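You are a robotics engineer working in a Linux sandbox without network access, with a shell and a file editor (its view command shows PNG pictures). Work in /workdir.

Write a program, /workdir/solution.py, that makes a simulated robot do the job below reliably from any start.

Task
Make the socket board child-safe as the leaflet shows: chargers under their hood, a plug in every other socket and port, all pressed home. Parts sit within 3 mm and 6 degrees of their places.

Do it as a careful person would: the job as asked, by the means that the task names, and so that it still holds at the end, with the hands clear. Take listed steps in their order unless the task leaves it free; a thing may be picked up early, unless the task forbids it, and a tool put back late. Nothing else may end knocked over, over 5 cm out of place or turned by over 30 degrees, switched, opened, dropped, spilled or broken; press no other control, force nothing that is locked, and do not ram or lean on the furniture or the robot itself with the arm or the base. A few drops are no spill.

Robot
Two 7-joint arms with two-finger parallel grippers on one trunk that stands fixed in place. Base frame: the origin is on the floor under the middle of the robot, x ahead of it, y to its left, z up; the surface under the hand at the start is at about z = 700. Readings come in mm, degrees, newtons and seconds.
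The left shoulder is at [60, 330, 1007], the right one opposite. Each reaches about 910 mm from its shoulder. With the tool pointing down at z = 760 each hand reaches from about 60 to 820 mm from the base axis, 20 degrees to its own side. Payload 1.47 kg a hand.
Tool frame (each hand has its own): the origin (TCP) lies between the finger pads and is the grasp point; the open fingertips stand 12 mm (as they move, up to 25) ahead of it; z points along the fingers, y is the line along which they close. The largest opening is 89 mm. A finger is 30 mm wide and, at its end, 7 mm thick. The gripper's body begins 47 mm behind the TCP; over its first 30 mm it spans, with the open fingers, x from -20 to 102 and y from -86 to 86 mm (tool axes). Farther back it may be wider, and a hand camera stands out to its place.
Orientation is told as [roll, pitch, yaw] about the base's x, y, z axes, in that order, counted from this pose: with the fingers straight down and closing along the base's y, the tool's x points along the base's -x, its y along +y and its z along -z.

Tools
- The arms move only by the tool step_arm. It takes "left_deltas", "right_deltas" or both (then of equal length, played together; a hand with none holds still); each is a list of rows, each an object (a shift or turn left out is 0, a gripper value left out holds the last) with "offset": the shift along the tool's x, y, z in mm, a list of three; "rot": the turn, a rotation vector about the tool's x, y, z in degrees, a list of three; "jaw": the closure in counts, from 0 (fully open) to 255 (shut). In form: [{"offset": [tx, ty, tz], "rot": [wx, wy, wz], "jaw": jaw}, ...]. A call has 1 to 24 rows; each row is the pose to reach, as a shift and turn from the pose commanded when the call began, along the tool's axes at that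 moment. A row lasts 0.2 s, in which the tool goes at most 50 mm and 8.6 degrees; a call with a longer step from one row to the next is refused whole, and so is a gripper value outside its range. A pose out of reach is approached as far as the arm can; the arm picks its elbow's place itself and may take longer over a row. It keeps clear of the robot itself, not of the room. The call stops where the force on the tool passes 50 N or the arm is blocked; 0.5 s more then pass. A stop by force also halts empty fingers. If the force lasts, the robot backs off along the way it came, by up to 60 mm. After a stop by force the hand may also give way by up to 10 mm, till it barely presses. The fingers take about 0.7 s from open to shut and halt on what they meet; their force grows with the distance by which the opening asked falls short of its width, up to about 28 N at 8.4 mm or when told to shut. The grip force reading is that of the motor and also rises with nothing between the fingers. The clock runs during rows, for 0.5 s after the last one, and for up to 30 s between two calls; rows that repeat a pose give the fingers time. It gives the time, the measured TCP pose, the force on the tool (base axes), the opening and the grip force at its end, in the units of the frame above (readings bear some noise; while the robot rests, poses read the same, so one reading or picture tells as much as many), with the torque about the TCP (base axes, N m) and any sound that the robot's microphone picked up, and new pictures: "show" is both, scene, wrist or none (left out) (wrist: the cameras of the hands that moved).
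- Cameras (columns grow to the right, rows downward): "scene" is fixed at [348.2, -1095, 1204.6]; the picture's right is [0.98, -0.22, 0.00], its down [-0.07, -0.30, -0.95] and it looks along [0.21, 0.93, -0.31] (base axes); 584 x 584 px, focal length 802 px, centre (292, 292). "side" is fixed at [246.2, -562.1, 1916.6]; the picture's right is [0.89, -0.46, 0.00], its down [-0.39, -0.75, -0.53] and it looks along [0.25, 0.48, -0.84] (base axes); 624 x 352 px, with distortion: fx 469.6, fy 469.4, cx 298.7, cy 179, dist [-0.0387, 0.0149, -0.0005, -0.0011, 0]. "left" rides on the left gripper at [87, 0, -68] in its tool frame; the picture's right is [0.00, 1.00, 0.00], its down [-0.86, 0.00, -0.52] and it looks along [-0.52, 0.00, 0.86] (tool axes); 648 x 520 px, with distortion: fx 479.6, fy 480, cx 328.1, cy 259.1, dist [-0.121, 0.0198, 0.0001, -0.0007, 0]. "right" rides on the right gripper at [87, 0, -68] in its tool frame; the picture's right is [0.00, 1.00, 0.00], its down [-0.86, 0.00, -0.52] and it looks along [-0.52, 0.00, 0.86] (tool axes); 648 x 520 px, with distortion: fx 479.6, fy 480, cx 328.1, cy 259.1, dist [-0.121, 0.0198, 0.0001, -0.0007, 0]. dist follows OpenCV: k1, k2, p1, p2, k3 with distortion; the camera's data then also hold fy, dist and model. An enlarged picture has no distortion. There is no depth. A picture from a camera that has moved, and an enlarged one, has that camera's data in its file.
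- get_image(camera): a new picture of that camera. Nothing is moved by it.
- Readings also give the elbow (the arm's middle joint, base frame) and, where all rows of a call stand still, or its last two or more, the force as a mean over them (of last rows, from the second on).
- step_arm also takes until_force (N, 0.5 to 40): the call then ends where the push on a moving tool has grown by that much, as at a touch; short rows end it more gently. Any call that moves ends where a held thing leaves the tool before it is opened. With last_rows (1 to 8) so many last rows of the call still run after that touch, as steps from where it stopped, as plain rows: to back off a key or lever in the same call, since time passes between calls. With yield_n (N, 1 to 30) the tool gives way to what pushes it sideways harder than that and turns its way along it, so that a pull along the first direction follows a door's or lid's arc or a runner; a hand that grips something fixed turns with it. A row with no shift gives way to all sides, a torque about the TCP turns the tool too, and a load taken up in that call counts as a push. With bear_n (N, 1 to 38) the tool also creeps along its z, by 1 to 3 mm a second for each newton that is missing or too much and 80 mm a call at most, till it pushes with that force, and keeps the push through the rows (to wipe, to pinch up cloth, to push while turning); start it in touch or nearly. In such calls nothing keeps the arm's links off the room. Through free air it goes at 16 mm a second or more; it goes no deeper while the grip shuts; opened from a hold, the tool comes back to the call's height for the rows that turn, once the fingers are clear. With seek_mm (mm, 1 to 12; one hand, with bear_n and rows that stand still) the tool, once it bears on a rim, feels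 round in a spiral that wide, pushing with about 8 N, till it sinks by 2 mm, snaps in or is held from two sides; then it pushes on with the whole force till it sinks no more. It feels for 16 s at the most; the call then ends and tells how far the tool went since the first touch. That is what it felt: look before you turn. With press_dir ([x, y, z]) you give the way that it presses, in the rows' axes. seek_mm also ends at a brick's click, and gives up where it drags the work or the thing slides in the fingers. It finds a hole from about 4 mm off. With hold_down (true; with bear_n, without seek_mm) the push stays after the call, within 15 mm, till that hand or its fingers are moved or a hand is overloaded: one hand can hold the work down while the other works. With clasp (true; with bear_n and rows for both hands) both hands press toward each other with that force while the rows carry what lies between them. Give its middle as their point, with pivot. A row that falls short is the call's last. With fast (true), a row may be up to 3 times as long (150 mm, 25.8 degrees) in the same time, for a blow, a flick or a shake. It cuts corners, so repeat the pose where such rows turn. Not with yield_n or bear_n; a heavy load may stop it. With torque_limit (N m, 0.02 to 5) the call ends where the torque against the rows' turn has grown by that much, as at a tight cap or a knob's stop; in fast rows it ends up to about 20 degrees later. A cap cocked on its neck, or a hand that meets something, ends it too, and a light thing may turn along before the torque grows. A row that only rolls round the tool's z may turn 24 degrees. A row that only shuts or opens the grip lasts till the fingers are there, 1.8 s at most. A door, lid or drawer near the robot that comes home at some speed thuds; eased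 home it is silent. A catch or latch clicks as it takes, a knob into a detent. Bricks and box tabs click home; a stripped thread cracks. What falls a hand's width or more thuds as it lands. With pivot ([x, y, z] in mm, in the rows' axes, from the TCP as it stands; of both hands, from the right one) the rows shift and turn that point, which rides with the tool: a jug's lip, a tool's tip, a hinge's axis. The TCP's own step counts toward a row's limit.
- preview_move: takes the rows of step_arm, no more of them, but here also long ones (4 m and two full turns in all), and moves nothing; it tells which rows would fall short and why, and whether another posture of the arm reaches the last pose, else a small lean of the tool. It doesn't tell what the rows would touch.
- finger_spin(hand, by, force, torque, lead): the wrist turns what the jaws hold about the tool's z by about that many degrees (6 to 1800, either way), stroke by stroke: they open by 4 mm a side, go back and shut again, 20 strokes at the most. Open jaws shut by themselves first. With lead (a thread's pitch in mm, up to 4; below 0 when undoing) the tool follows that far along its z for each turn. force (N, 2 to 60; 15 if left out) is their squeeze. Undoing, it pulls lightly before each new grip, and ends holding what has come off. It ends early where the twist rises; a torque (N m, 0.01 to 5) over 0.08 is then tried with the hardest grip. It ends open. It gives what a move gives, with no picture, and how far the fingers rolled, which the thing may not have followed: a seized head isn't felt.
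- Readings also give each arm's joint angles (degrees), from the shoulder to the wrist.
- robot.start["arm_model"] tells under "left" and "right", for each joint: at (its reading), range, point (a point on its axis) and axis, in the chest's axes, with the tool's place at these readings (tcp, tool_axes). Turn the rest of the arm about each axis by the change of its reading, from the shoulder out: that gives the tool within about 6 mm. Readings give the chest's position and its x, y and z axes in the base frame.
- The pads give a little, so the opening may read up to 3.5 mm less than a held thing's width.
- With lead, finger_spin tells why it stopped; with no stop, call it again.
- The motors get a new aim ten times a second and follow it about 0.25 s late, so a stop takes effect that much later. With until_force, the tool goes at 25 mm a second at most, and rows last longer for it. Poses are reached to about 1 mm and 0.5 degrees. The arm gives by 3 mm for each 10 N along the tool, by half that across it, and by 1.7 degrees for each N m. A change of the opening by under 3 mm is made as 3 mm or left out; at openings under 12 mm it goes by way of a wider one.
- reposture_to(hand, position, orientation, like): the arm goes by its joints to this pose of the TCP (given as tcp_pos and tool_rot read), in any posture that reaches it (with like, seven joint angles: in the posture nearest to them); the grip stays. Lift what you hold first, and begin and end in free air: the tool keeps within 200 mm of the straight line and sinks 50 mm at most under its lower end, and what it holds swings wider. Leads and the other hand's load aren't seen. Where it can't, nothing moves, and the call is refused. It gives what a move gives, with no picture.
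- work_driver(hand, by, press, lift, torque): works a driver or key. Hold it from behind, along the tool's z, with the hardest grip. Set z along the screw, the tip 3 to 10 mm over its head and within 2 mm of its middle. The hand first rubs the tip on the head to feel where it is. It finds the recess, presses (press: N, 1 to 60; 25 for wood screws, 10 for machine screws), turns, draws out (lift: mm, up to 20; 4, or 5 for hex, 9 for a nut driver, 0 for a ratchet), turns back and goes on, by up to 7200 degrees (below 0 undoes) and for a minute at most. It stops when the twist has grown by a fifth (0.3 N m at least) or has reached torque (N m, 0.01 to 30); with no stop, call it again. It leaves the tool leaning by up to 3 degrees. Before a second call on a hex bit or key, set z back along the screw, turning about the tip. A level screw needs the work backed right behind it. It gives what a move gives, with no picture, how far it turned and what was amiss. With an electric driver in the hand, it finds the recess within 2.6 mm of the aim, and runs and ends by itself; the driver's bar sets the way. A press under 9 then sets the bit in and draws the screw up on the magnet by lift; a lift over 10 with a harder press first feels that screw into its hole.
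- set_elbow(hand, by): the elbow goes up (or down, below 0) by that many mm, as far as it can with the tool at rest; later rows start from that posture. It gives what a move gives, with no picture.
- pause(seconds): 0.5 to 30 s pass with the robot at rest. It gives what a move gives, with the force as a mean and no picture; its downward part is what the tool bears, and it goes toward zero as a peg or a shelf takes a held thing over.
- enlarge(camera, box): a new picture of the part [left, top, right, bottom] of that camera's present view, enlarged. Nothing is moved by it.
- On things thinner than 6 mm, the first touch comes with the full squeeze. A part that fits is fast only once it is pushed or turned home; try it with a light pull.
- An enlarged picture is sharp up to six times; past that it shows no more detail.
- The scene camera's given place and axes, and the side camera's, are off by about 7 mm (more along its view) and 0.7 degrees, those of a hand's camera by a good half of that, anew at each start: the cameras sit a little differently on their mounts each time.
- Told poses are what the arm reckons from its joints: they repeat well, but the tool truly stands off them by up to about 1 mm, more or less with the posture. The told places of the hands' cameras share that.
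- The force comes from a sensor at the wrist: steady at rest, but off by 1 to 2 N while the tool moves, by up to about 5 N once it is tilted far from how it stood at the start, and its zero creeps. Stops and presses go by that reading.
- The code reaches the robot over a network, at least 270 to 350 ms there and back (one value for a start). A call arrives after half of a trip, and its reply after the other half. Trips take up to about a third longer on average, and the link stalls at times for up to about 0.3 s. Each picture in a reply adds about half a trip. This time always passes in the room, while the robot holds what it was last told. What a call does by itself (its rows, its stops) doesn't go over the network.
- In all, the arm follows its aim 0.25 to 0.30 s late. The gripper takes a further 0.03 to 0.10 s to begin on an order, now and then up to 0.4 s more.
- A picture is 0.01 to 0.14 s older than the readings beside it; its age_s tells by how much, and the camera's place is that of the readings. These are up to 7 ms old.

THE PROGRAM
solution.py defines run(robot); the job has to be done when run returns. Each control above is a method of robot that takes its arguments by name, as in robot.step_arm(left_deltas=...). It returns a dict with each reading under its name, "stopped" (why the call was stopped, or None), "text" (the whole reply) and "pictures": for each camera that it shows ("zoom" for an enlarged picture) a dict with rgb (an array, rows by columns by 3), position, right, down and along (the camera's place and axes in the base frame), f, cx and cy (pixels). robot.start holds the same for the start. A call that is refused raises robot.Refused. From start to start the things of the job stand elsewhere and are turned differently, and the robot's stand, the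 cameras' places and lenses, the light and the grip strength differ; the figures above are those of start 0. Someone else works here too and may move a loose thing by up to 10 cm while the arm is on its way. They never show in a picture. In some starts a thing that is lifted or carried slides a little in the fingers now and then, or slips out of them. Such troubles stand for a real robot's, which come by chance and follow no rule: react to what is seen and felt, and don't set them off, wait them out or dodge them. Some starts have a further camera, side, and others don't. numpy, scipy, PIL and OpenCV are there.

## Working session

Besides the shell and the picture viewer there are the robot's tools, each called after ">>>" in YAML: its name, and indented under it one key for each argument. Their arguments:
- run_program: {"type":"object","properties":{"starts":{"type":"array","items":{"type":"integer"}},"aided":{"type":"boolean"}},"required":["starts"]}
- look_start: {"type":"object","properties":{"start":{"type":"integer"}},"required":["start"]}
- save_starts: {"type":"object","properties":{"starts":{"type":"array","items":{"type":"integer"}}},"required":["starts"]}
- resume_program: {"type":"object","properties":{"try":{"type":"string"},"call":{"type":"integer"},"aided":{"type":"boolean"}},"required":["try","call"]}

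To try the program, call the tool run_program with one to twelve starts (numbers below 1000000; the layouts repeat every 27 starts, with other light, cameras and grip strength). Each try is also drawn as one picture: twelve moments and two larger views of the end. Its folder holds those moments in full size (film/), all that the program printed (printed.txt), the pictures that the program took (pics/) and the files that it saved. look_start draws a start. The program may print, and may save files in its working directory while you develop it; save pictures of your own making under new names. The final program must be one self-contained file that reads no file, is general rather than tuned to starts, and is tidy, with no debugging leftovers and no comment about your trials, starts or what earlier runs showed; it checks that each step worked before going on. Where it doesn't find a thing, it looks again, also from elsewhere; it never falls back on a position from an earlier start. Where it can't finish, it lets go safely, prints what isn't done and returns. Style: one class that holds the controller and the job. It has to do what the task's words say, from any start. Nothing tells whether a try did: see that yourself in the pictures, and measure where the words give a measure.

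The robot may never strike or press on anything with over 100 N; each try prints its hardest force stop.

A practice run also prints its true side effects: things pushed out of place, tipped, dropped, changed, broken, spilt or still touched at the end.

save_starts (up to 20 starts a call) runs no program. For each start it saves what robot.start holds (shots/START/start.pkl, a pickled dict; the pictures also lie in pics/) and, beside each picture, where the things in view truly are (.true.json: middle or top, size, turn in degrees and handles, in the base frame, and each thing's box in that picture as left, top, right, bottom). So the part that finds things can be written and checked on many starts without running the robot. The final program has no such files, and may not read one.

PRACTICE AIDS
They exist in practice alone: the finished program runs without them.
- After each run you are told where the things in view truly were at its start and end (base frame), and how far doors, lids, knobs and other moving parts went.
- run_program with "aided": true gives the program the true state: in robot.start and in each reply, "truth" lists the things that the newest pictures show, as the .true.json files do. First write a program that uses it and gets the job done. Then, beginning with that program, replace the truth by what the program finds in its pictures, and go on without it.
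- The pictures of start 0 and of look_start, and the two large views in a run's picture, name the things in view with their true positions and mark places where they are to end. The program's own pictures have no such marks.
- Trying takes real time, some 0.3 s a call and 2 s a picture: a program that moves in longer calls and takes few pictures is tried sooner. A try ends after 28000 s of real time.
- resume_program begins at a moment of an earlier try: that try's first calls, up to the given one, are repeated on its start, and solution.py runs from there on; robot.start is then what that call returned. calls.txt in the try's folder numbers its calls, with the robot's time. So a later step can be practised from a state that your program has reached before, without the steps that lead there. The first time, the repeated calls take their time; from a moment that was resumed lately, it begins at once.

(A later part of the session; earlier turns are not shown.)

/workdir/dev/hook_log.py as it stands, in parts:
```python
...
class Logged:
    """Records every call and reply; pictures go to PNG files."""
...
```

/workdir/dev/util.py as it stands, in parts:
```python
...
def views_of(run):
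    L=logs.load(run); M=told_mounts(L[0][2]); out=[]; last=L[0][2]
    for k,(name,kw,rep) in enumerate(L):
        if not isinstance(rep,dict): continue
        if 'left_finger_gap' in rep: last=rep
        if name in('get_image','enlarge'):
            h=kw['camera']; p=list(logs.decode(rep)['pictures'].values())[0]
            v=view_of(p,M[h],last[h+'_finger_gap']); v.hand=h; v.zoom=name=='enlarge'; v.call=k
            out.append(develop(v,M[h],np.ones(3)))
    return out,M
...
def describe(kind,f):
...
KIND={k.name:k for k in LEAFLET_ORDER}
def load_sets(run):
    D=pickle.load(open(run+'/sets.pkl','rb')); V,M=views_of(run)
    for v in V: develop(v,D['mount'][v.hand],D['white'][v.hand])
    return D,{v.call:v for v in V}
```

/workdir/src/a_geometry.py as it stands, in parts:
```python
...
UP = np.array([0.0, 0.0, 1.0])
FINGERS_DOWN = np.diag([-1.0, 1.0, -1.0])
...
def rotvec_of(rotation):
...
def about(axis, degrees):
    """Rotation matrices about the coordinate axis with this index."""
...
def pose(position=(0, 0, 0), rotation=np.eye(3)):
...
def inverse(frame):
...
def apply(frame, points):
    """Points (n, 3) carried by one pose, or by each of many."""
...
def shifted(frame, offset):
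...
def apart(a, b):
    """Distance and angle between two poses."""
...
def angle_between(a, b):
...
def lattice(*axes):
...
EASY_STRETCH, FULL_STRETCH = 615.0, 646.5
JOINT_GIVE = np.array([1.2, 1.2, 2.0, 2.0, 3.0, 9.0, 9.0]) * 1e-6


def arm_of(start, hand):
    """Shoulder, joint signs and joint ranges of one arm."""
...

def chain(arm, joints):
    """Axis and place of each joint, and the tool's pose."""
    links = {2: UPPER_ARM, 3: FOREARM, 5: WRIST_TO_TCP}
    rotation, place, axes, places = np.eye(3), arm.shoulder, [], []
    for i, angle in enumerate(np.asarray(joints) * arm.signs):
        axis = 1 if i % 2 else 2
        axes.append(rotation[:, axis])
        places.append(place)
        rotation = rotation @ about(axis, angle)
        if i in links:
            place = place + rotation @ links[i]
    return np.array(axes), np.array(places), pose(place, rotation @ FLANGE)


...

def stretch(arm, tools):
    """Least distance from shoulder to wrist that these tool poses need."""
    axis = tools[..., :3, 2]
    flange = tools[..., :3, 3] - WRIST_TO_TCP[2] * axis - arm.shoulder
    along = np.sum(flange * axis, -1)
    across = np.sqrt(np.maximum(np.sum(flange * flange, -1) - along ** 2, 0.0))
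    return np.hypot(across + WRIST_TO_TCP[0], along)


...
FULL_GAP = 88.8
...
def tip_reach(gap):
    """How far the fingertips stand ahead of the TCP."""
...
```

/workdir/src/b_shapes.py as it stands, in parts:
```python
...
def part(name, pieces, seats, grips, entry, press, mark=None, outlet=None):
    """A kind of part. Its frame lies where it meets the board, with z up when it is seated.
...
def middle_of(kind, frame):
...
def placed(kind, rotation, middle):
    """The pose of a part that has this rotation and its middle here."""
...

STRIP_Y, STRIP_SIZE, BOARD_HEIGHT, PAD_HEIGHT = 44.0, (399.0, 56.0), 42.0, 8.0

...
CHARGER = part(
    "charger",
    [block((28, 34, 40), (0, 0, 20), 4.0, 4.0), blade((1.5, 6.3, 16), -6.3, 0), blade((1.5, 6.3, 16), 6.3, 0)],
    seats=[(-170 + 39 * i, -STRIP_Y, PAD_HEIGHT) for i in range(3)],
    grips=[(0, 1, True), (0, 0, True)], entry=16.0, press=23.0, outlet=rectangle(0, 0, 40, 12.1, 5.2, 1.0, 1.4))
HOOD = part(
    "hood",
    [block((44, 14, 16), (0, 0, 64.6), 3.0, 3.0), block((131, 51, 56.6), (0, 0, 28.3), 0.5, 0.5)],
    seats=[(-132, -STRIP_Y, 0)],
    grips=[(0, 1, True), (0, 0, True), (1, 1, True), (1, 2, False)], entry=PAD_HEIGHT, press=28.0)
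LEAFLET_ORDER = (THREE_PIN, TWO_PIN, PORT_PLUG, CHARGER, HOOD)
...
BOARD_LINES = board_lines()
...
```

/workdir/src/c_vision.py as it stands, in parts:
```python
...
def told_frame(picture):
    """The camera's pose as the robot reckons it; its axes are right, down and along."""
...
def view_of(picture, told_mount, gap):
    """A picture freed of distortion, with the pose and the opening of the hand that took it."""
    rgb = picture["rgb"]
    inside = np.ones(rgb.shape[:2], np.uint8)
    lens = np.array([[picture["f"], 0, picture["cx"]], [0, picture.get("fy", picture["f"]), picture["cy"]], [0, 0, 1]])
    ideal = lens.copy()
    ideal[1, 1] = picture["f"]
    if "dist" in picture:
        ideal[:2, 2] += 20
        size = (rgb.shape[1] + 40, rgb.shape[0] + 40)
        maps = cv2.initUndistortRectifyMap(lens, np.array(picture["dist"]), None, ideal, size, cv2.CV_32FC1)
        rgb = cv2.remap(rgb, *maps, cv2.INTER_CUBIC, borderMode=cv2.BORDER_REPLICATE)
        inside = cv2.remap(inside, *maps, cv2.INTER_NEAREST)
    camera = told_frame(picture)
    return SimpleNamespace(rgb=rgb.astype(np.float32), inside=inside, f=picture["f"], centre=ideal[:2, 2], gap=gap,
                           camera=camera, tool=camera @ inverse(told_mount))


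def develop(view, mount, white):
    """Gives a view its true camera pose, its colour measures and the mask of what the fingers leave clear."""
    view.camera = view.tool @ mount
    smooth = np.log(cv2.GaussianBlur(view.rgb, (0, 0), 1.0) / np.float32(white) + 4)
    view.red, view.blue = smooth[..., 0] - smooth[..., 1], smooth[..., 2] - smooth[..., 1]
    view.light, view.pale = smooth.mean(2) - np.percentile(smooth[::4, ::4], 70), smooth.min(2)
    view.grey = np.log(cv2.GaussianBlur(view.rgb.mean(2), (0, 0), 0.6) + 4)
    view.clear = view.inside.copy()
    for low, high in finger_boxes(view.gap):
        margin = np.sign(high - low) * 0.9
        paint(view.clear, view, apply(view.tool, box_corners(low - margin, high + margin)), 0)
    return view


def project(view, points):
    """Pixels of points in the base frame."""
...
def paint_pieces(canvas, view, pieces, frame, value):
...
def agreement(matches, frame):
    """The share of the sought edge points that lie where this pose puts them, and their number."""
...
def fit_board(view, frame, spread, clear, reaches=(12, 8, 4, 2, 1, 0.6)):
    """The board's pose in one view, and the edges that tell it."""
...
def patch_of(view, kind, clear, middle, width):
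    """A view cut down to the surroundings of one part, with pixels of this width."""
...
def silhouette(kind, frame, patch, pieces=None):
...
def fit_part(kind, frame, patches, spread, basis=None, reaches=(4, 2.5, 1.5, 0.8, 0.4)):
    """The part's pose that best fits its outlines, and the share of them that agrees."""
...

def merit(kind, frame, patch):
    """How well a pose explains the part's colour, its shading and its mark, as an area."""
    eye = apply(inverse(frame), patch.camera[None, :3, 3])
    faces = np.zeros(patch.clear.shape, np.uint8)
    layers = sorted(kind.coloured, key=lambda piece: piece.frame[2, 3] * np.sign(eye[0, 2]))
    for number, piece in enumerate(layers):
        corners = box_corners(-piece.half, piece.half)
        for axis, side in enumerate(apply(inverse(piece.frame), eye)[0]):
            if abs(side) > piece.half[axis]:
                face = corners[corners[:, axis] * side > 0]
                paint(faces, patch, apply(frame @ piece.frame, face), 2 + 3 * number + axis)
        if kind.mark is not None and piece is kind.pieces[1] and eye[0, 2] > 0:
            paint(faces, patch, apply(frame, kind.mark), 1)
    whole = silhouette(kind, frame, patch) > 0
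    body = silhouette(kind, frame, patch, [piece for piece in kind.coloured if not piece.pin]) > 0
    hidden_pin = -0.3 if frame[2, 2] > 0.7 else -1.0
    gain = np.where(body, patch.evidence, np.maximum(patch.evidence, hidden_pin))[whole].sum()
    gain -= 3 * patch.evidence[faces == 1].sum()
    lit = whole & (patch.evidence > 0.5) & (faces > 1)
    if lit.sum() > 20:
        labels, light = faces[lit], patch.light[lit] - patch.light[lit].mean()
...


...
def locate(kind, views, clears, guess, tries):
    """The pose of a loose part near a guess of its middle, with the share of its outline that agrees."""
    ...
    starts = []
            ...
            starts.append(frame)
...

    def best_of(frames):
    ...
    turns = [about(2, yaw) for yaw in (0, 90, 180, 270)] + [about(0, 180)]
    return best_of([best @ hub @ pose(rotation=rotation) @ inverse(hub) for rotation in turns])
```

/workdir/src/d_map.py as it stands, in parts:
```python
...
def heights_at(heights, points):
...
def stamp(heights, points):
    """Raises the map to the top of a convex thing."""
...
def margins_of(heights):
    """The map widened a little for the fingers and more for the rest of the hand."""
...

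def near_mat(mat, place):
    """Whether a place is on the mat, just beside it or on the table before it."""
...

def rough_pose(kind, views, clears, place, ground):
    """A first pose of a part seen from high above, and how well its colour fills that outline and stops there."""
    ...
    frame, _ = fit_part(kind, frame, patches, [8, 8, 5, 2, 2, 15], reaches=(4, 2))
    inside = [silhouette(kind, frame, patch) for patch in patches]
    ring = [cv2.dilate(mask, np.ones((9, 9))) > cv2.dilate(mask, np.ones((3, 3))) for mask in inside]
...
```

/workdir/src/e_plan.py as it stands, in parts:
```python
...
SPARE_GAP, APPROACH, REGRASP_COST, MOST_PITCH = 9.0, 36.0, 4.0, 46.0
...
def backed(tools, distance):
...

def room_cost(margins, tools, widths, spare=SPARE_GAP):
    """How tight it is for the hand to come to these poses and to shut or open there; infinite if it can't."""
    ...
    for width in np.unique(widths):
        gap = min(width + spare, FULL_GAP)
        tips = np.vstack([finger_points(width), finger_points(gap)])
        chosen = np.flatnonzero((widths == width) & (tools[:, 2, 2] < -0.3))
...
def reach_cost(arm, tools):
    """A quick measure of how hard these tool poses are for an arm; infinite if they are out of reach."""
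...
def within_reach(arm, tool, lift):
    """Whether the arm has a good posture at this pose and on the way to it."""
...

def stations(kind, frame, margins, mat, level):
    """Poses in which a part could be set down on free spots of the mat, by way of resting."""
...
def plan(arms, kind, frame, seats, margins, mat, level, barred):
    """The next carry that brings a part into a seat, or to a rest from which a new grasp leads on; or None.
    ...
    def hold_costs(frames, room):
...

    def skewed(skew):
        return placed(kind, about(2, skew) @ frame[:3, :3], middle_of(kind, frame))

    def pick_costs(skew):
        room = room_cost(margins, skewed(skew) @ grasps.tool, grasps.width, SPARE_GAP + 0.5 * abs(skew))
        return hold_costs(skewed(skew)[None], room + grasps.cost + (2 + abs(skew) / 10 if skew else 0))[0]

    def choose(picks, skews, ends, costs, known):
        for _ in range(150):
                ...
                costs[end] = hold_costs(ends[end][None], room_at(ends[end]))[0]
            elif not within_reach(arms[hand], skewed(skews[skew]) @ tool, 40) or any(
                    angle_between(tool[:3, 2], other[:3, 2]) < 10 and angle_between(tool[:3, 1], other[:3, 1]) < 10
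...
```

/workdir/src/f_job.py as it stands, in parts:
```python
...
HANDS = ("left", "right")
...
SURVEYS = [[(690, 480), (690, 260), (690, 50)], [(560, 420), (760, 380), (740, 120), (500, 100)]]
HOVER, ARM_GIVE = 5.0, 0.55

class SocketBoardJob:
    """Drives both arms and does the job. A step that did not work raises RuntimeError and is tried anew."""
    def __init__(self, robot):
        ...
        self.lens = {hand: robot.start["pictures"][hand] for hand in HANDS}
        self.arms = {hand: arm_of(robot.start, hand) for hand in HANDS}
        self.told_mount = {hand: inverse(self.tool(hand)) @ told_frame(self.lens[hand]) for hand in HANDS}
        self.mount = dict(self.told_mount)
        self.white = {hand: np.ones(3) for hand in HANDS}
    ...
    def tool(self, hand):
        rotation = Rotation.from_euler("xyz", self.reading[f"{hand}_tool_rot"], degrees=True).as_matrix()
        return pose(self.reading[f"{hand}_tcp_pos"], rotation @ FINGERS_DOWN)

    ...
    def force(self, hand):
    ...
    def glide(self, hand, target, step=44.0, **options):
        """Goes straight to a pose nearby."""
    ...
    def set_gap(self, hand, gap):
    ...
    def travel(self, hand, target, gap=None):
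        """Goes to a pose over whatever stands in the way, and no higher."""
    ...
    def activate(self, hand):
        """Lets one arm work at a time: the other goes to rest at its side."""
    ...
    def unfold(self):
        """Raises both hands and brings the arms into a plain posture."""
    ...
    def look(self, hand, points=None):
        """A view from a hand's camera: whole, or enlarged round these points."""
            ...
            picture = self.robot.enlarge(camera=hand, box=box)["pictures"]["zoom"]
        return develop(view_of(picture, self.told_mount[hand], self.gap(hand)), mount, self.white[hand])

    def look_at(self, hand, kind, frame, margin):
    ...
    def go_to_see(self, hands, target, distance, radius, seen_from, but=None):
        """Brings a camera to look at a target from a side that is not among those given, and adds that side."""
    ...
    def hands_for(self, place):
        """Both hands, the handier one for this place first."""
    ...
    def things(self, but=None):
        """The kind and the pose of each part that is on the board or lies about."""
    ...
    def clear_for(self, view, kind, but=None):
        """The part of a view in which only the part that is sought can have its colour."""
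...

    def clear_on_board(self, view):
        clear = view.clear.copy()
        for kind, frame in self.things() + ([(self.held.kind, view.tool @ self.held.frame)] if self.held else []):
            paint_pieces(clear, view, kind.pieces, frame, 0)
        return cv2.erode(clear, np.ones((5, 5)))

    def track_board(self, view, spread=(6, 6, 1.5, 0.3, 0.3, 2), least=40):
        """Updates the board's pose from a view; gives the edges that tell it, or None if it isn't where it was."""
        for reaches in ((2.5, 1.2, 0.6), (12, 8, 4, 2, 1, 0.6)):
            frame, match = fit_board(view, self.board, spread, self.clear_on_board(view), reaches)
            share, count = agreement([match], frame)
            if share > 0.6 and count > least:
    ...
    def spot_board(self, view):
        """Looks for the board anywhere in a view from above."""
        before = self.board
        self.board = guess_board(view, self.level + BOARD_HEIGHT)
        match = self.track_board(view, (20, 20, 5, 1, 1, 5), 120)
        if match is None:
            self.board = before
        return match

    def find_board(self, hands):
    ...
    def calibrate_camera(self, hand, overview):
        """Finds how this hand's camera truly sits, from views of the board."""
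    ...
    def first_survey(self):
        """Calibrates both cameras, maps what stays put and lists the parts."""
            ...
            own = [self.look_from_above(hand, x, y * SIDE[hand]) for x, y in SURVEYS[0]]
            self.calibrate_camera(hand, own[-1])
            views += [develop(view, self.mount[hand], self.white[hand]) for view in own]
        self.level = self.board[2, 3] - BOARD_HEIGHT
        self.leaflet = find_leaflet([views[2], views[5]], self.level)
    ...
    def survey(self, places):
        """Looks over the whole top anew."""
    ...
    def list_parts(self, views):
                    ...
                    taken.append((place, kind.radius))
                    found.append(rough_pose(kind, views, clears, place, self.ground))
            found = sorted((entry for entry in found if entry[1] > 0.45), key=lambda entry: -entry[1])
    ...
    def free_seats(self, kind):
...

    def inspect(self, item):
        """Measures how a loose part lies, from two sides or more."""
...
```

View /workdir/dev/m1.png

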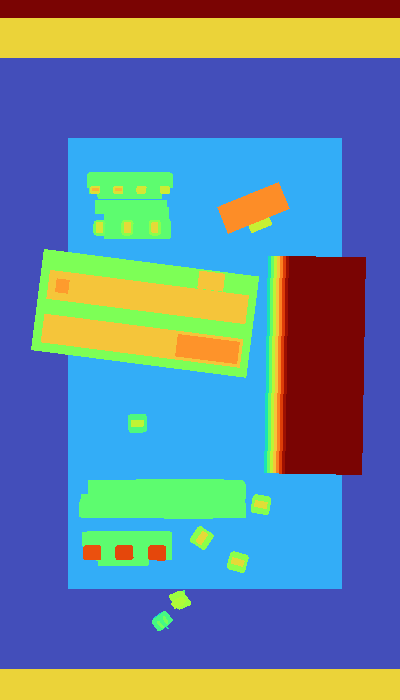

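```bash
cd /workdir && python - <<'E'
s=open('src/b_shapes.py').read()
s=s.replace("44.0, (399.0, 56.0), 42.0, 8.0","44.0, (399.0, 56.0), 41.5, 8.0")
open('src/b_shapes.py','w').write(s)

s=open('src/a_geometry.py').read()
i=s.index('def chain(arm, joints):'); j=s.index('def stretch(arm, tools):')
s=s[:i]+s[j:]
s=s.replace("JOINT_GIVE = np.array([1.2, 1.2, 2.0, 2.0, 3.0, 9.0, 9.0]) * 1e-6\n","")
open('src/a_geometry.py','w').write(s)

s=open('src/c_vision.py').read()
s=s.replace('''def develop(view, mount, white):
    """Gives a view its true camera pose, its colour measures and the mask of what the fingers leave clear."""
    view.camera = view.tool @ mount
''','''def develop(view, mount, bias, white):
    """Gives a view its true camera pose, its colour measures and the mask of what the fingers leave clear."""
    view.tool = shifted(view.told_tool, bias)
    view.camera = view.tool @ mount
''')
s=s.replace('''    camera = told_frame(picture)
    return SimpleNamespace(rgb=rgb.astype(np.float32), inside=inside, f=picture["f"], centre=ideal[:2, 2], gap=gap,
                           camera=camera, tool=camera @ inverse(told_mount))
''','''    return SimpleNamespace(rgb=rgb.astype(np.float32), inside=inside, f=picture["f"], centre=ideal[:2, 2], gap=gap,
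                           told_tool=told_frame(picture) @ inverse(told_mount))
''')
s=s.replace('''def merit(kind, frame, patch):''','''def contrast_of(kind, frame, patches):
    """How well the part's colour fills its outline and stops there, from -1 to 1."""
    values = []
    for patch in patches:
        inside = silhouette(kind, frame, patch)
        size = 2 * int(max(3 / patch.width, 4)) + 1
        ring = cv2.dilate(inside, np.ones((size, size))) > cv2.dilate(inside, np.ones((3, 3)))
        inside, ring = (inside & patch.clear) > 0, ring & (patch.clear > 0)
        if inside.any() and ring.any():
            values.append((patch.evidence[inside].mean() - patch.evidence[ring].mean()) / 2)
    return np.mean(values) if values else 0.0


def merit(kind, frame, patch):''')
s=s.replace('''    return best_of([best @ hub @ pose(rotation=rotation) @ inverse(hub) for rotation in turns])
''','''    frame, share = best_of([best @ hub @ pose(rotation=rotation) @ inverse(hub) for rotation in turns])
    return frame, min(share, contrast_of(kind, frame, fine) + 0.2)
''')
s+='''

def follow(kind, frame, view, clear, spread, basis=None, reaches=(4, 2.5, 1.5, 0.8, 0.4, 0.3)):
    """The pose of a part near a known one, from one view, with the share of its outline that agrees."""
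    patch = patch_of(view, kind, clear, middle_of(kind, frame), kind.radius / 170)
    frame, share = fit_part(kind, frame, [patch], spread, basis, reaches)
    return frame, min(share, contrast_of(kind, frame, [patch]) + 0.3)
'''
open('src/c_vision.py','w').write(s)

s=open('src/d_map.py').read()
i=s.index('    inside = [silhouette(kind, frame, patch) for patch in patches]')
s=s[:i]+'''    return frame, contrast_of(kind, frame, patches)
'''
s=s.replace("def rough_pose(kind, views, clears, place, ground):","def rough_pose(kind, views, clears, place):")
s=s.replace('''def near_mat(mat, place):''','''def prop_up(heights, kind, frame):
    """Raises the map round a part that stands clear of it: something unseen bears that part."""
    points = apply(frame, kind.points)
    if (points[:, 2] - heights_at(heights, points)).min() > 2.5:
        base = min(apply(frame, piece.points)[:, 2].min() for piece in kind.pieces if not piece.pin)
        reach = kind.radius + 10
        stamp(heights, lattice([-reach, reach], [-reach, reach], [base]) + middle_of(kind, frame) * [1, 1, 0])
    return heights


def near_mat(mat, place):''')
open('src/d_map.py','w').write(s)

s=open('src/e_plan.py').read()
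s=s.replace('''def stations(kind''','''def skewed(kind, frame, skew):
    """A part's pose, turned about the vertical through its middle."""
    return placed(kind, about(2, skew) @ frame[:3, :3], middle_of(kind, frame))


def opening_for(width, skew=0.0):
    return min(width + SPARE_GAP + 0.5 * abs(skew), FULL_GAP)


def stations(kind''')
s=s.replace('''    def skewed(skew):
        return placed(kind, about(2, skew) @ frame[:3, :3], middle_of(kind, frame))

    def pick_costs(skew):
        room = room_cost(margins, skewed(skew) @ grasps.tool, grasps.width, SPARE_GAP + 0.5 * abs(skew))
        return hold_costs(skewed(skew)[None], room + grasps.cost + (2 + abs(skew) / 10 if skew else 0))[0]
''','''    def pick_costs(skew):
        start = skewed(kind, frame, skew)
        room = room_cost(margins, start @ grasps.tool, grasps.width, skew)
        return hold_costs(start[None], room + grasps.cost + (2 + abs(skew) / 10 if skew else 0))[0]
''')
s=s.replace("skewed(skews[skew]) @ tool","skewed(kind, frame, skews[skew]) @ tool")
s=s.replace("def room_cost(margins, tools, widths, spare=SPARE_GAP):","def room_cost(margins, tools, widths, skew=0.0):")
s=s.replace("        gap = min(width + spare, FULL_GAP)\n","        gap = opening_for(width, skew)\n")
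open('src/e_plan.py','w').write(s)

s=open('src/f_job.py').read()
s=s.replace('''        self.arms = {hand: arm_of(robot.start, hand) for hand in HANDS}
''','''        self.arms = {hand: arm_of(robot.start, hand) for hand in HANDS}
        self.bias = {hand: np.zeros(3) for hand in HANDS}
''')
s=s.replace('''        return pose(self.reading[f"{hand}_tcp_pos"], rotation @ FINGERS_DOWN)''','''        return pose(self.reading[f"{hand}_tcp_pos"] + self.bias[hand], rotation @ FINGERS_DOWN)''')
s=s.replace('''        return develop(view_of(picture, self.told_mount[hand], self.gap(hand)), mount, self.white[hand])''','''        return develop(view_of(picture, self.told_mount[hand], self.gap(hand)), mount, self.bias[hand], self.white[hand])''')
s=s.replace('''            self.calibrate_camera(hand, own[-1])
            views += [develop(view, self.mount[hand], self.white[hand]) for view in own]
''','''            before = self.board
            self.calibrate_camera(hand, own[-1])
            if before is not None and apart(before, self.board)[0] < 6:
                self.bias[hand] = before[:3, 3] - self.board[:3, 3]
                self.board = shifted(self.board, self.bias[hand])
            views += [develop(view, self.mount[hand], self.bias[hand], self.white[hand]) for view in own]
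''')
s=s.replace("rough_pose(kind, views, clears, place, self.ground)","rough_pose(kind, views, clears, place)")
i=s.index('    def inspect(self, item):')
s=s[:i]
open('src/f_job.py','w').write(s)

s=open('dev/util.py').read()
s=s.replace("develop(v,M[h],np.ones(3))","develop(v,M[h],np.zeros(3),np.ones(3))").replace("develop(v,D['mount'][v.hand],D['white'][v.hand])","develop(v,D['mount'][v.hand],np.zeros(3),D['white'][v.hand])")
open('dev/util.py','w').write(s)
E
cat > src/g_handle.py <<'E'
    # ------------------------------------------------------------ taking and leaving parts

    def inspect(self, item):
        """Measures how a loose part lies, from two sides or more."""
        kind, views, seen_from = item.kind, [], []
        guess = middle_of(kind, item.frame)
        least = 3 if item.setbacks else 2
        while len(views) < least + 2:
            hand = self.go_to_see(self.hands_for(guess), guess, 190 + 2 * kind.radius, kind.radius, seen_from, item)
            views.append(self.look(hand, guess + 1.15 * (kind.radius + 8) * np.vstack([np.eye(3), -np.eye(3)])))
            if len(views) >= least:
                latest = views[-3:]
                frame, share = locate(kind, latest, [self.clear_for(view, kind, item) for view in latest], guess, 10)
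                self.note("inspect", kind, frame, share, latest)
                if share > 0.5:
                    item.frame = frame
                    return
                if share < 0.25:
                    break
        self.loose.remove(item)
        raise RuntimeError(f"the {kind.name} is not where it was")

    def withdraw(self, hand, gap):
        """Opens the fingers and draws them back the way they came."""
        self.set_gap(hand, gap)
        self.held = None
        self.glide(hand, backed(self.tool(hand), APPROACH), 18.0)

    def pick(self, item, carry):
        """Takes a part, after a last look at it, and lifts it."""
        kind, hand, gap = item.kind, carry.hand, opening_for(carry.width, carry.skew)
        self.travel(hand, backed(skewed(kind, item.frame, carry.skew) @ carry.grasp, APPROACH), gap)
        view = self.look_at(hand, kind, item.frame, 10)
        frame, share = follow(kind, item.frame, view, self.clear_for(view, kind, item), [1.5, 1.5, 0.7, 1, 1, 2])
        self.note("before the grasp", kind, frame, share, [view])
        if share < 0.35 or apart(frame, item.frame)[0] > 6:
            raise RuntimeError(f"the {kind.name} has been moved")
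        item.frame = frame
        target = skewed(kind, frame, carry.skew) @ carry.grasp
        way_in = np.array([backed(target, distance) for distance in APPROACH * np.array([0.95, 0.8, 0.6, 0.4, 0.2, 0.1, 0, 0])])
        if not self.play(hand, way_in, until_force=7) and apart(self.tool(hand), target)[0] > 2.5:
            item.barred.append(carry.grasp)
            self.glide(hand, backed(self.tool(hand), APPROACH), 18.0)
            raise RuntimeError(f"the fingers met something on the way to the {kind.name}")
        self.set_gap(hand, 0)
        if abs(self.gap(hand) - carry.width + 1) > 2.8:
            self.withdraw(hand, max(gap, self.gap(hand) + 5))
            raise RuntimeError(f"the fingers did not close on the {kind.name} as planned")
        self.loose.remove(item)
        in_hand = inverse(carry.grasp)
        self.held = SimpleNamespace(item=item, kind=kind, hand=hand, frame=in_hand, width=carry.width,
                                    contact=apply(in_hand, carry.contact[None])[0], taken_at=target)
        self.glide(hand, shifted(self.tool(hand), UP * LIFT), 12.0)
        self.measure_held()

    def check_grip(self):
        if self.gap(self.held.hand) < self.held.width - 4:
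            raise RuntimeError(f"the {self.held.kind.name} has slipped out of the fingers")

    def measure_held(self):
        """Measures how the part sits in the fingers, between which it may have slid or turned."""
        self.check_grip()
        held = self.held
        view = self.look_at(held.hand, held.kind, self.tool(held.hand) @ held.frame, 10)
        clear, basis = self.clear_for(view, held.kind), view.tool @ pose(held.contact)

        def fit(slide, pitch):
            guess = basis @ pose(slide, about(1, pitch)) @ pose(-held.contact) @ held.frame
            return follow(held.kind, guess, view, clear, [3, 0.4, 3, 0.6, 5, 0.6], basis)

        frame, share = fit([0, 0, 0], 0)
        if share < 0.6:
            others = [fit([x, 0, z], pitch) for x, z, pitch in lattice([-5, 0, 5], [0, 5], [-24, -12, 0, 12, 24])]
            frame, share = max([(frame, share + 0.05)] + others, key=lambda found: found[1])
        self.note("in hand", held.kind, frame, share, [view])
        if share < 0.35:
            raise RuntimeError(f"the {held.kind.name} is not to be made out in the fingers")
        held.frame = inverse(view.tool) @ frame
        return view

    def put_down(self, target):
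        """Lowers the tool to this pose, or till the part touches, and leaves the part there."""
        held, hand = self.held, self.held.hand
        self.travel(hand, shifted(target, UP * 25))
        self.check_grip()
        self.play(hand, np.array([shifted(target, UP * height) for height in (20, 15, 10, 7, 5, 3, 1.5, 0, -1, -1)]),
                  until_force=4)
        held.item.frame, held.item.barred = self.tool(hand) @ held.frame, []
        self.withdraw(hand, opening_for(held.width))
        self.loose.append(held.item)

    # ------------------------------------------------------------ seating parts

    def choose_seat(self):
        """The number and the pose on the board of the free seat that suits the part best as it is held."""
        held, arm = self.held, self.arms[self.held.hand]
        options = [(number, held.kind.seats[number] @ twin) for number in self.free_seats(held.kind)
                   for twin in held.kind.twins]
        tools = np.array([self.board @ seat @ inverse(held.frame) for _, seat in options])
        room = room_cost(margins_of(self.heights()), shifted(tools, UP * 1.5), np.full(len(tools), held.width))
        cost = room + reach_cost(arm, tools) + [SEAT_ORDER * (number != held.seat) for number, _ in options]
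        for i in np.argsort(cost):
            if np.isfinite(cost[i]) and within_reach(arm, tools[i], LIFT):
                return options[i]
        raise RuntimeError(f"no free seat can be reached with the {held.kind.name} held so")

    def over_seat(self, seat, height):
        """The tool's pose that holds the part at this height over its seat."""
        return self.board @ shifted(seat, UP * height) @ inverse(self.held.frame)

    def height_over(self, seat):
        return (inverse(self.board @ seat) @ self.tool(self.held.hand) @ self.held.frame)[2, 3]

    def come_over_seat(self):
        """Carries the part over a seat, following the board if that has been moved."""
        hand, kind = self.held.hand, self.held.kind
        height = CHARGER.top + PAD_HEIGHT + 15 if kind is HOOD else kind.entry + 25
        for _ in range(3):
            number, seat = self.choose_seat()
            before = self.board
            self.travel(hand, self.over_seat(seat, height))
            self.check_grip()
            if self.track_board(self.look(hand)) is None:
                self.find_board([hand])
            if apart(before, self.board)[0] < 10:
                self.measure_held()
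                if kind is HOOD:
                    self.glide(hand, self.over_seat(seat, height))
                return number, seat
        raise RuntimeError("the board does not stay put")

    def line_up(self, seat):
        """Brings the part just over its seat, by pictures that show both."""
        hand, height = self.held.hand, self.held.kind.entry + HOVER
        self.glide(hand, self.over_seat(seat, height), 5.0, until_force=7)
        for _ in range(4):
            if self.track_board(self.look(hand), (2, 2, 1, 0.2, 0.2, 0.5)) is None:
                raise RuntimeError("the board is not where it was")
            self.track_board(self.measure_held(), (0.4, 0.4, 0.2, 0.05, 0.05, 0.1), 15)
            distance, angle = apart(self.tool(hand) @ self.held.frame, self.board @ shifted(seat, UP * height))
            self.note("line up", distance, angle)
            if distance < 2 and angle < 1.5:
                return
            self.glide(hand, self.over_seat(seat, height), 5.0, until_force=7)
        raise RuntimeError("the part does not come to rest over its seat")

    def bear_down(self, hand, zero, force, most):
        """Shifts the tool's aim toward this push along the board's normal and away from any push across it."""
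        normal, load = self.board[:3, 2], self.force(hand) - zero
        step = np.clip(ARM_GIVE * (force - load @ normal), -most, most)
        across = load - (load @ normal) * normal
        shift = SIDE_GIVE * across - step * normal
        tool = self.tool(hand)
        self.play(hand, np.array([shifted(tool, shift * share) for share in (0.4, 0.8, 1, 1)]))
        self.note("bear", step, self.force(hand) - zero, self.reading.get("heard"))
        return (self.force(hand) - zero) @ normal

    def press_home(self, hand, zero, press):
        """Presses ever harder till the part snaps home, then eases off; true if it was heard."""
        snapped, push = False, (self.force(hand) - zero) @ self.board[:3, 2]
        for _ in range(12):
            push = self.bear_down(hand, zero, min(push + 8, press + 3), 6.0)
            snapped = snapped or bool(self.reading.get("heard"))
            if push > (0.6 * press if snapped else press):
                break
        self.ease_off(hand, zero)
        return snapped

    def ease_off(self, hand, zero):
        for _ in range(5):
            if self.bear_down(hand, zero, 1.0, 12.0) < 4:
                return

    def engage(self, seat, zero, feel):
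        """Lets the part find its way into the seat under a light push; true if it has gone in a little."""
        hand, entry = self.held.hand, self.held.kind.entry
        heights = (HOVER - 1, HOVER - 1, 2, 0) + (() if feel else (-1.5, -3, -4.5, -4.5))
        self.play(hand, np.array([self.over_seat(seat, entry + height) for height in heights]), until_force=9)
        if feel:
            down = self.tool(hand)[:3, :3].T @ -self.board[:3, 2]
            self.play(hand, self.tool(hand)[None], bear_n=10, seek_mm=4, press_dir=down.tolist())
        for _ in range(3):
            self.note("engage", self.height_over(seat) - entry, self.force(hand) - zero)
            if self.height_over(seat) < entry - 3:
                return True
            self.bear_down(hand, zero, 10.0, 3.0)
        return False

    def seat_height(self, hand, kind, seat):
        """How far a part stands out of this seat, as seen; None if it isn't seen there."""
        view = self.look_at(hand, kind, self.board @ seat, 22)
        self.track_board(view, (2, 2, 0.7, 0.2, 0.2, 0.5), 15, [(kind, self.board @ seat)])
        clear, home = self.clear_for(view, kind), self.board @ seat
        frame, share = max((follow(kind, home @ pose(UP * height), view, clear, [0.4, 0.4, 4, 1, 1, 1], home)
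                            for height in (0, 4, 9)), key=lambda found: found[1])
        self.note("seated", kind, frame, share, [view], (inverse(home) @ frame)[:3, 3])
        return (inverse(home) @ frame)[2, 3] if share > 0.35 else None

    def insert(self):
        """Seats the held part and lets go of it."""
        held, hand, kind = self.held, self.held.hand, self.held.kind
        number, seat = self.come_over_seat()
        for attempt in range(3):
            self.line_up(seat)
            zero = self.force(hand)
            if self.engage(seat, zero, feel=attempt > 0):
                if self.press_home(hand, zero, kind.press) or self.height_over(seat) < 1.5:
                    self.withdraw(hand, opening_for(held.width))
                    self.confirm(hand, held.item, number, seat)
                    return
            self.ease_off(hand, zero)
            self.glide(hand, self.over_seat(seat, kind.entry + HOVER + 8), 4.0)
            self.measure_held()
        raise RuntimeError(f"the {kind.name} does not go in")

    def confirm(self, hand, item, number, seat):
        """Checks that a part is home, and presses it with the fingertips if it stands out."""
        kind = item.kind
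        for attempt in range(4):
            height = self.seat_height(hand, kind, seat)
            if height is not None and height < 1.5:
                self.seated[kind.name][number] = seat
                return
            item.frame = self.board @ shifted(seat, UP * (height or 0))
            self.loose.append(item)
            if height is not None and attempt:
                self.press_with_tips(hand, kind, item.frame)
            self.go_to_see([hand], middle_of(kind, item.frame), 190 + 2 * kind.radius, kind.radius, [], item)
            self.loose.remove(item)
        self.loose.append(item)
        raise RuntimeError(f"the {kind.name} is not seated")

    def press_with_tips(self, hand, kind, frame):
        """Presses on the top of a part with the shut fingers."""
        arm = self.arms[hand]
        top = apply(frame, [[0, 0, kind.top + tip_reach(0)]])[0]
        tools = pose(top, frame[:3, :3] @ about(2, np.arange(0, 360, 90)) @ FINGERS_DOWN)
        target = tools[np.argmin(reach_cost(arm, tools))]
        self.travel(hand, backed(target, 15), 0)
        zero = self.force(hand)
        self.glide(hand, backed(target, -2), 3.0, until_force=5)
        self.press_home(hand, zero, kind.press)
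        self.glide(hand, backed(self.tool(hand), APPROACH))

    # ------------------------------------------------------------ the whole job

    def deliver(self, item):
        """Brings one part into a seat, by way of other rests where the first grasp cannot seat it."""
        kind = item.kind
        for _ in range(5):
            self.inspect(item)
            margins = margins_of(prop_up(self.heights(item), kind, item.frame))
            carry = plan(self.arms, kind, item.frame, self.free_seats(kind), margins, self.mat, self.level, item.barred)
            self.note("plan", carry)
            if carry is None:
                item.barred.clear()
                raise RuntimeError(f"there is no way to take the {kind.name}")
            self.pick(item, carry)
            if carry.seat is not None:
                self.held.seat = carry.seat
                return self.insert()
            self.put_down(carry.end @ inverse(self.held.frame))
        raise RuntimeError(f"the {kind.name} does not come to lie handily")

    def recover(self):
        """After a setback: a part still held goes back to where it was taken, and the hand ends open and clear."""
        held = self.held
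        if held is None:
            return
        hand = held.hand
        try:
            self.check_grip()
            self.glide(hand, shifted(self.tool(hand), UP * 20), 8.0)
            target = held.item.frame @ inverse(held.frame)
            self.put_down(target if apart(target, held.taken_at)[1] < 12 else held.taken_at)
        except (RuntimeError, self.robot.Refused):
            if self.gap(hand) > 2:
                self.glide(hand, shifted(self.tool(hand), -UP * 150), 5.0, until_force=5)
            self.withdraw(hand, opening_for(max(self.gap(hand), held.width)))

    def fill(self, kind):
        """Fills the seats of one kind, for as long as there is hope."""
        setbacks = surveys = 0
        while self.free_seats(kind) and setbacks < 12:
            items = [item for item in self.loose if item.kind is kind]
            item = min(items, key=lambda item: (item.setbacks, item.frame[0, 3]), default=None)
            try:
                if item is None or item.setbacks > 2 + surveys:
                    if surveys == 4:
                        return
                    surveys += 1
                    self.survey(SURVEYS[(surveys - 1) % 2])
                else:
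                    self.deliver(item)
            except (RuntimeError, self.robot.Refused) as setback:
                print(f"Setback: {setback}.")
                setbacks += 1
                if item is not None:
                    item.setbacks += 1
                self.recover()

    def work(self):
        try:
            self.unfold()
            self.first_survey()
            for kind in LEAFLET_ORDER:
                self.fill(kind)
            self.activate(None)
        except (RuntimeError, self.robot.Refused) as setback:
            print(f"Stopped: {setback}.")
        missing = [f"{len(kind.seats) - len(self.seated[kind.name])} x {kind.name}" for kind in LEAFLET_ORDER
                   if len(self.seated[kind.name]) < len(kind.seats)]
        print(f"Not done: {', '.join(missing)}." if missing else "All parts are seated.")

    def note(self, *_):
        pass


def run(robot):
    SocketBoardJob(robot).work()
E
python - <<'E'
s=open('/workdir/src/f_job.py').read()
s=s.replace("HOVER, ARM_GIVE = 5.0, 0.55","LIFT, HOVER, SEAT_ORDER = 40.0, 5.0, 0.5\nARM_GIVE, SIDE_GIVE = 0.7, 0.35")
s=s.replace('''    def clear_on_board(self, view):
        clear = view.clear.copy()
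        for kind, frame in self.things() + ([(self.held.kind, view.tool @ self.held.frame)] if self.held else []):
            paint_pieces(clear, view, kind.pieces, frame, 0)
        return cv2.erode(clear, np.ones((5, 5)))

    def track_board(self, view, spread=(6, 6, 1.5, 0.3, 0.3, 2), least=40):
        """Updates the board's pose from a view; gives the edges that tell it, or None if it isn't where it was."""
        for reaches in ((2.5, 1.2, 0.6), (12, 8, 4, 2, 1, 0.6)):
            frame, match = fit_board(view, self.board, spread, self.clear_on_board(view), reaches)
''','''    def track_board(self, view, spread=(6, 6, 1.5, 0.3, 0.3, 2), least=40, in_front=()):
        """Updates the board's pose from a view; gives the edges that tell it, or None if it isn't where it was."""
        clear = view.clear.copy()
        held = [(self.held.kind, view.tool @ self.held.frame)] if self.held else []
        for kind, frame in [*self.things(), *held, *in_front]:
            paint_pieces(clear, view, kind.pieces, frame, 0)
        clear = cv2.erode(clear, np.ones((5, 5)))
        for reaches in ((2.5, 1.2, 0.6), (12, 8, 4, 2, 1, 0.6)):
            frame, match = fit_board(view, self.board, spread, clear, reaches)
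''')
open('/workdir/src/f_job.py','w').write(s)
E
cat > dev/hook_trace.py <<'E'
class Traced(SocketBoardJob):
    """Prints and draws what the job measures."""
    def __init__(self, robot, out='.'):
        super().__init__(robot); self.out = out; self.trace = open(out + '/trace.txt', 'w'); self.count = 0
    def say(self, *a):
        self.trace.write('[%d %.0f] ' % (self.robot._n - 1, self.reading['time_s']) + ' '.join(str(x) for x in a) + '\n'); self.trace.flush()
    def note(self, what, *a):
        f = lambda x: np.round(x, 1).tolist() if isinstance(x, (float, np.ndarray, np.floating)) else x
        if what == 'plan':
            c = a[0]
            if c is None: return self.say('plan None')
            return self.say('plan', c.hand, 'w', c.width, 'skew', c.skew, 'seat', c.seat, 'cost %.1f' % c.cost, 'pitch %.0f' % angle_between(c.grasp[:3, 2], -UP),
                            'end', f(c.end[:3, 3]), 'tilt %.0f' % angle_between(c.end[:3, 2], UP), 'tooltilt %.0f' % angle_between((c.end @ c.grasp)[:3, 2], -UP))
        if len(a) >= 4 and hasattr(a[0], 'pieces'):
            kind, frame, share, views = a[:4]
            extra = [np.round(x, 2).tolist() for x in a[4:]]
            if what == 'in hand':
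                d = inverse(views[0].tool) @ frame @ inverse(self.held.frame)
                extra = ['moved', f(apply(d, self.held.contact[None])[0] - self.held.contact), f(rotvec_of(d[:3, :3]))]
            self.say(what, kind.name, f(middle_of(kind, frame)), 'tilt %.0f yaw %.0f' % (angle_between(frame[:3, 2], UP), np.degrees(np.arctan2(frame[1, 0], frame[0, 0]))), 'share %.2f' % share, *extra)
            for k, v in enumerate(views):
                im = np.clip(v.rgb[:, :, ::-1], 0, 255).astype(np.uint8).copy()
                for p in kind.pieces:
                    cv2.polylines(im, [cv2.convexHull(np.int32(np.clip(project(v, apply(frame, p.points)), -9999, 9999) * 8))], True, (0, 255, 0), 1, cv2.LINE_AA, 3)
                if kind.mark is not None: cv2.polylines(im, [np.int32(project(v, apply(frame, kind.mark)) * 8)], True, (255, 255, 0), 1, cv2.LINE_AA, 3)
                for p in project(v, apply(self.board, BOARD_LINES.points)):
                    if abs(p).max() < 5000: cv2.circle(im, (int(p[0] * 8), int(p[1] * 8)), 10, (0, 0, 255), -1, cv2.LINE_AA, 3)
                cv2.putText(im, '%d %s %.2f' % (self.robot._n - 1, what, share), (4, 22), 0, 0.8, (0, 255, 255), 2, cv2.LINE_AA)
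                cv2.imwrite('%s/v%04d_%s%d.jpg' % (self.out, self.robot._n - 1, what.replace(' ', ''), k), im)
            return
        self.say(what, *[f(x) for x in a])
    def track_board(self, view, *a, **k):
        before = self.board; m = super().track_board(view, *a, **k)
        if m is None: self.say('board lost')
        else:
            d = inverse(before) @ self.board
            self.say('board %.2f %d' % agreement([m], self.board), np.round(d[:3, 3], 2).tolist(), np.round(rotvec_of(d[:3, :3]), 2).tolist())
        return m
    def list_parts(self, views):
        super().list_parts(views); self.say('listed', [(i.kind.name[:5], np.round(middle_of(i.kind, i.frame)).astype(int).tolist()) for i in self.loose])
    def play(self, hand, poses, gap=None, **o):
        ok = super().play(hand, poses, gap, **o)
        if not ok: self.say('STOP', self.reading['stopped'], self.force(hand))
        elif self.reading.get('heard') and self.reading.get('heard') != 'snap': self.say('HEARD', self.reading['heard'])
        return ok
    def recover(self):
        import sys; self.say('SETBACK', sys.exc_info()[1]); super().recover()


def run(robot):
    job = Traced(Logged(robot))
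    try: job.work()
    finally: print('time', job.reading['time_s'], 'calls', job.robot._n)
E
python dev/build.py log trace && cat > dev/t10.py <<'E'
from util import *
W=pickle.load(open('dev/world11.pkl','rb'))
job=SocketBoardJob.__new__(SocketBoardJob)
job.__dict__.update(W); job.seated={k.name:{} for k in LEAFLET_ORDER}
job.loose=[SimpleNamespace(kind=KIND[n],frame=f) for n,f in W['loose']]
D,V=load_sets('runs/012_start11')
for name,frame,calls in D['sets']:
    kind=KIND[name]; vs=[V[c] for c in calls]
    item=min(job.loose,key=lambda i:np.linalg.norm(middle_of(i.kind,i.frame)-middle_of(kind,frame)))
    item.frame,a=locate(kind,vs[:2],[v.clear for v in vs[:2]],middle_of(kind,frame),10)
    t=time.time()
    c=plan(job.arms,kind,item.frame,job.free_seats(kind),margins_of(prop_up(job.heights(item),kind,item.frame)),job.mat,job.level,[])
    print(name,describe(kind,item.frame),'%.2f'%a,'%.1fs'%(time.time()-t),None if c is None else (c.hand,c.width,c.skew,c.seat,round(float(c.cost),1),'pitch %.0f'%angle_between(c.grasp[:3,2],-UP),'picktilt %.0f'%angle_between((item.frame@c.grasp)[:3,2],-UP),describe(kind,c.end),c.grasp[:3,3]))
E
python dev/t10.py
```

```text
1835 lines
three-pin plug [753.8 373.9 738.9] tilt 1 yaw -53 0.88 1.1s ('left', np.float64(12.0), 0, 5, 1.7, 'pitch 8', 'picktilt 8', '[ 525.2 -122.1  760.1] tilt 0 yaw -173', array([-2.88,  0.  , 31.9 ]))
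three-pin plug [824.7 422.  739.1] tilt 0 yaw -72 0.95 0.6s ('left', np.float64(24.0), 0, 3, 4.0, 'pitch 23', 'picktilt 23', '[ 636.3 -107.9  760.5] tilt 0 yaw -173', array([ 0.  , -3.44, 33.99]))
three-pin plug [871.1 307.5 738.7] tilt 0 yaw -172 0.91 0.6s ('left', np.float64(12.0), 0, 2, 5.1, 'pitch 30', 'picktilt 30', '[ 691.8 -100.7  760.7] tilt 0 yaw -173', array([ 7.24,  0.  , 34.55]))
three-pin plug [624.8 145.1 738.6] tilt 2 yaw -5 0.72 0.6s ('left', np.float64(12.0), 0, 4, 1.4, 'pitch 0', 'picktilt 2', '[ 580.7 -115.   760.3] tilt 0 yaw -173', array([-0.  ,  0.  , 32.94]))
three-pin plug [709.3 501.4 723.4] tilt 51 yaw -10 0.92 1.8s ('left', np.float64(24.0), 20, 3, 8.7, 'pitch 15', 'picktilt 41', '[ 636.3 -107.9  760.5] tilt 0 yaw -173', array([  0.  , -12.21,  32.39]))
three-pin plug [671.8 539.6 714.6] tilt 130 yaw 144 0.61 3.2s ('left', np.float64(36.0), 20, None, 16.1, 'pitch 127', 'picktilt 2', '[550. 180. 732.] tilt 62 yaw -30', array([  0.  , -19.63, -13.57]))
two-pin plug [ 549.  -246.3  740.9] tilt 1 yaw 90 0.83 1.0s ('right', np.float64(12.0), 0, 0, 1.1, 'pitch 0', 'picktilt 1', '[672.7 -14.6 761.8] tilt 0 yaw -173', array([-0.  ,  0.  , 29.94]))
two-pin plug [ 659.  -246.4  740.7] tilt 0 yaw 90 0.79 0.3s ('right', np.float64(12.0), 0, 0, 1.1, 'pitch 0', 'picktilt 0', '[672.7 -14.6 761.8] tilt 0 yaw -173', array([-0.  ,  0.  , 29.94]))
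port plug [ 585.8 -321.7  741. ] tilt 3 yaw 90 0.83 0.7s ('right', np.float64(13.0), 0, 0, 1.5, 'pitch 0', 'picktilt 3', '[545.7 -30.9 761.3] tilt 0 yaw -173', array([ 0.  ,  0.  , 32.36]))
port plug [ 539.7 -321.4  740.9] tilt 2 yaw 89 0.71 0.4s ('right', np.float64(13.0), 0, 0, 1.4, 'pitch 0', 'picktilt 2', '[545.7 -30.9 761.3] tilt 0 yaw -173', array([ 0.  ,  0.  , 32.36]))
hood [ 856.1 -284.8  740.1] tilt 90 yaw 158 0.93 1.4s ('right', np.float64(56.6), 0, None, 12.0, 'pitch 90', 'picktilt 60', '[ 770.  -340.   779.5] tilt 90 yaw 30', array([51.26, 29.59, 28.3 ]))
charger [663.4 405.2 756.1] tilt 1 yaw 90 0.68 1.2s ('left', np.float64(34.0), 0, 2, 1.2, 'pitch 15', 'picktilt 14', '[724.2  -8.  783.7] tilt 0 yaw 7', array([-7.16,  0.  , 46.74]))
charger [599.5 405.  755.8] tilt 0 yaw 90 0.68 1.0s ('left', np.float64(34.0), 0, 2, 1.3, 'pitch 15', 'picktilt 15', '[724.2  -8.  783.7] tilt 0 yaw 7', array([-7.16,  0.  , 46.74]))
```

>>> run_program:
  starts: [11]

```text
start 11: the program crashed; ended at 114 s after 44 calls; force stops 0; side effects: sb big2 is still touched; picture: runs/013_start11/film.png
truly, at the start (base frame, mm): socket board middle [641.0, -74.0, 739.0], turned -173.0 degrees; wall charger middle [536.0, 405.0, 747.0], turned -90.0 degrees; wall charger middle [600.0, 405.0, 747.0], turned -90.0 degrees; wall charger middle [664.0, 405.0, 747.0], turned -90.0 degrees; three-pin safety plug middle [712.0, 498.0, 718.0], turned -10.0 degrees; three-pin safety plug middle [872.0, 307.0, 732.0], turned -173.0 degrees; three-pin safety plug middle [625.0, 145.0, 732.0], turned -5.0 degrees; three-pin safety plug middle [826.0, 422.0, 732.0], turned -72.0 degrees; three-pin safety plug middle [675.0, 543.0, 716.0], turned 145.0 degrees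; three-pin safety plug middle [754.0, 374.0, 732.0], turned -53.0 degrees; two-pin safety plug middle [550.0, -245.0, 735.0], turned -90.0 degrees; two-pin safety plug middle [605.0, -245.0, 735.0], turned -90.0 degrees; two-pin safety plug middle [660.0, -245.0, 735.0], turned -90.0 degrees; port plug middle [541.0, -320.0, 738.0], turned -90.0 degrees; port plug middle [587.0, -320.0, 738.0], turned -90.0 degrees; port plug middle [633.0, -320.0, 738.0], turned -90.0 degrees
truly, at the end (base frame, mm): socket board middle [641.0, -74.0, 739.0], turned -173.0 degrees; wall charger middle [536.0, 405.0, 747.0], turned -90.0 degrees; wall charger middle [600.0, 405.0, 747.0], turned -90.0 degrees; wall charger middle [664.0, 405.0, 747.0], turned -90.0 degrees; three-pin safety plug middle [712.0, 498.0, 718.0], turned -10.0 degrees; three-pin safety plug middle [872.0, 307.0, 732.0], turned -173.0 degrees; three-pin safety plug middle [625.0, 144.0, 732.0], turned -5.0 degrees; three-pin safety plug middle [826.0, 422.0, 732.0], turned -72.0 degrees; three-pin safety plug middle [675.0, 543.0, 716.0], turned 145.0 degrees; three-pin safety plug middle [754.0, 374.0, 732.0], turned -53.0 degrees; two-pin safety plug middle [550.0, -245.0, 735.0], turned -90.0 degrees; two-pin safety plug middle [605.0, -245.0, 735.0], turned -90.0 degrees; two-pin safety plug middle [660.0, -245.0, 735.0], turned -90.0 degrees; port plug middle [541.0, -320.0, 738.0], turned -90.0 degrees; port plug middle [587.0, -320.0, 738.0], turned -90.0 degrees; port plug middle [633.0, -320.0, 738.0], turned -90.0 degrees
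time 114.0 calls 45
Traceback (most recent call last):
  File "solution.py", line 1834, in run
    try: job.work()
         ~~~~~~~~^^
  File "solution.py", line 1742, in work
    self.fill(kind)
    ~~~~~~~~~^^^^^^
  File "solution.py", line 1729, in fill
    self.deliver(item)
    ~~~~~~~~~~~~^^^^^^
  File "solution.py", line 1693, in deliver
    self.pick(item, carry)
    ~~~~~~~~~^^^^^^^^^^^^^
  File "solution.py", line 1484, in pick
    self.loose.remove(item)
    ~~~~~~~~~~~~~~~~~^^^^^^
ValueError: The truth value of an array with more than one element is ambiguous. Use a.any() or a.all()
```

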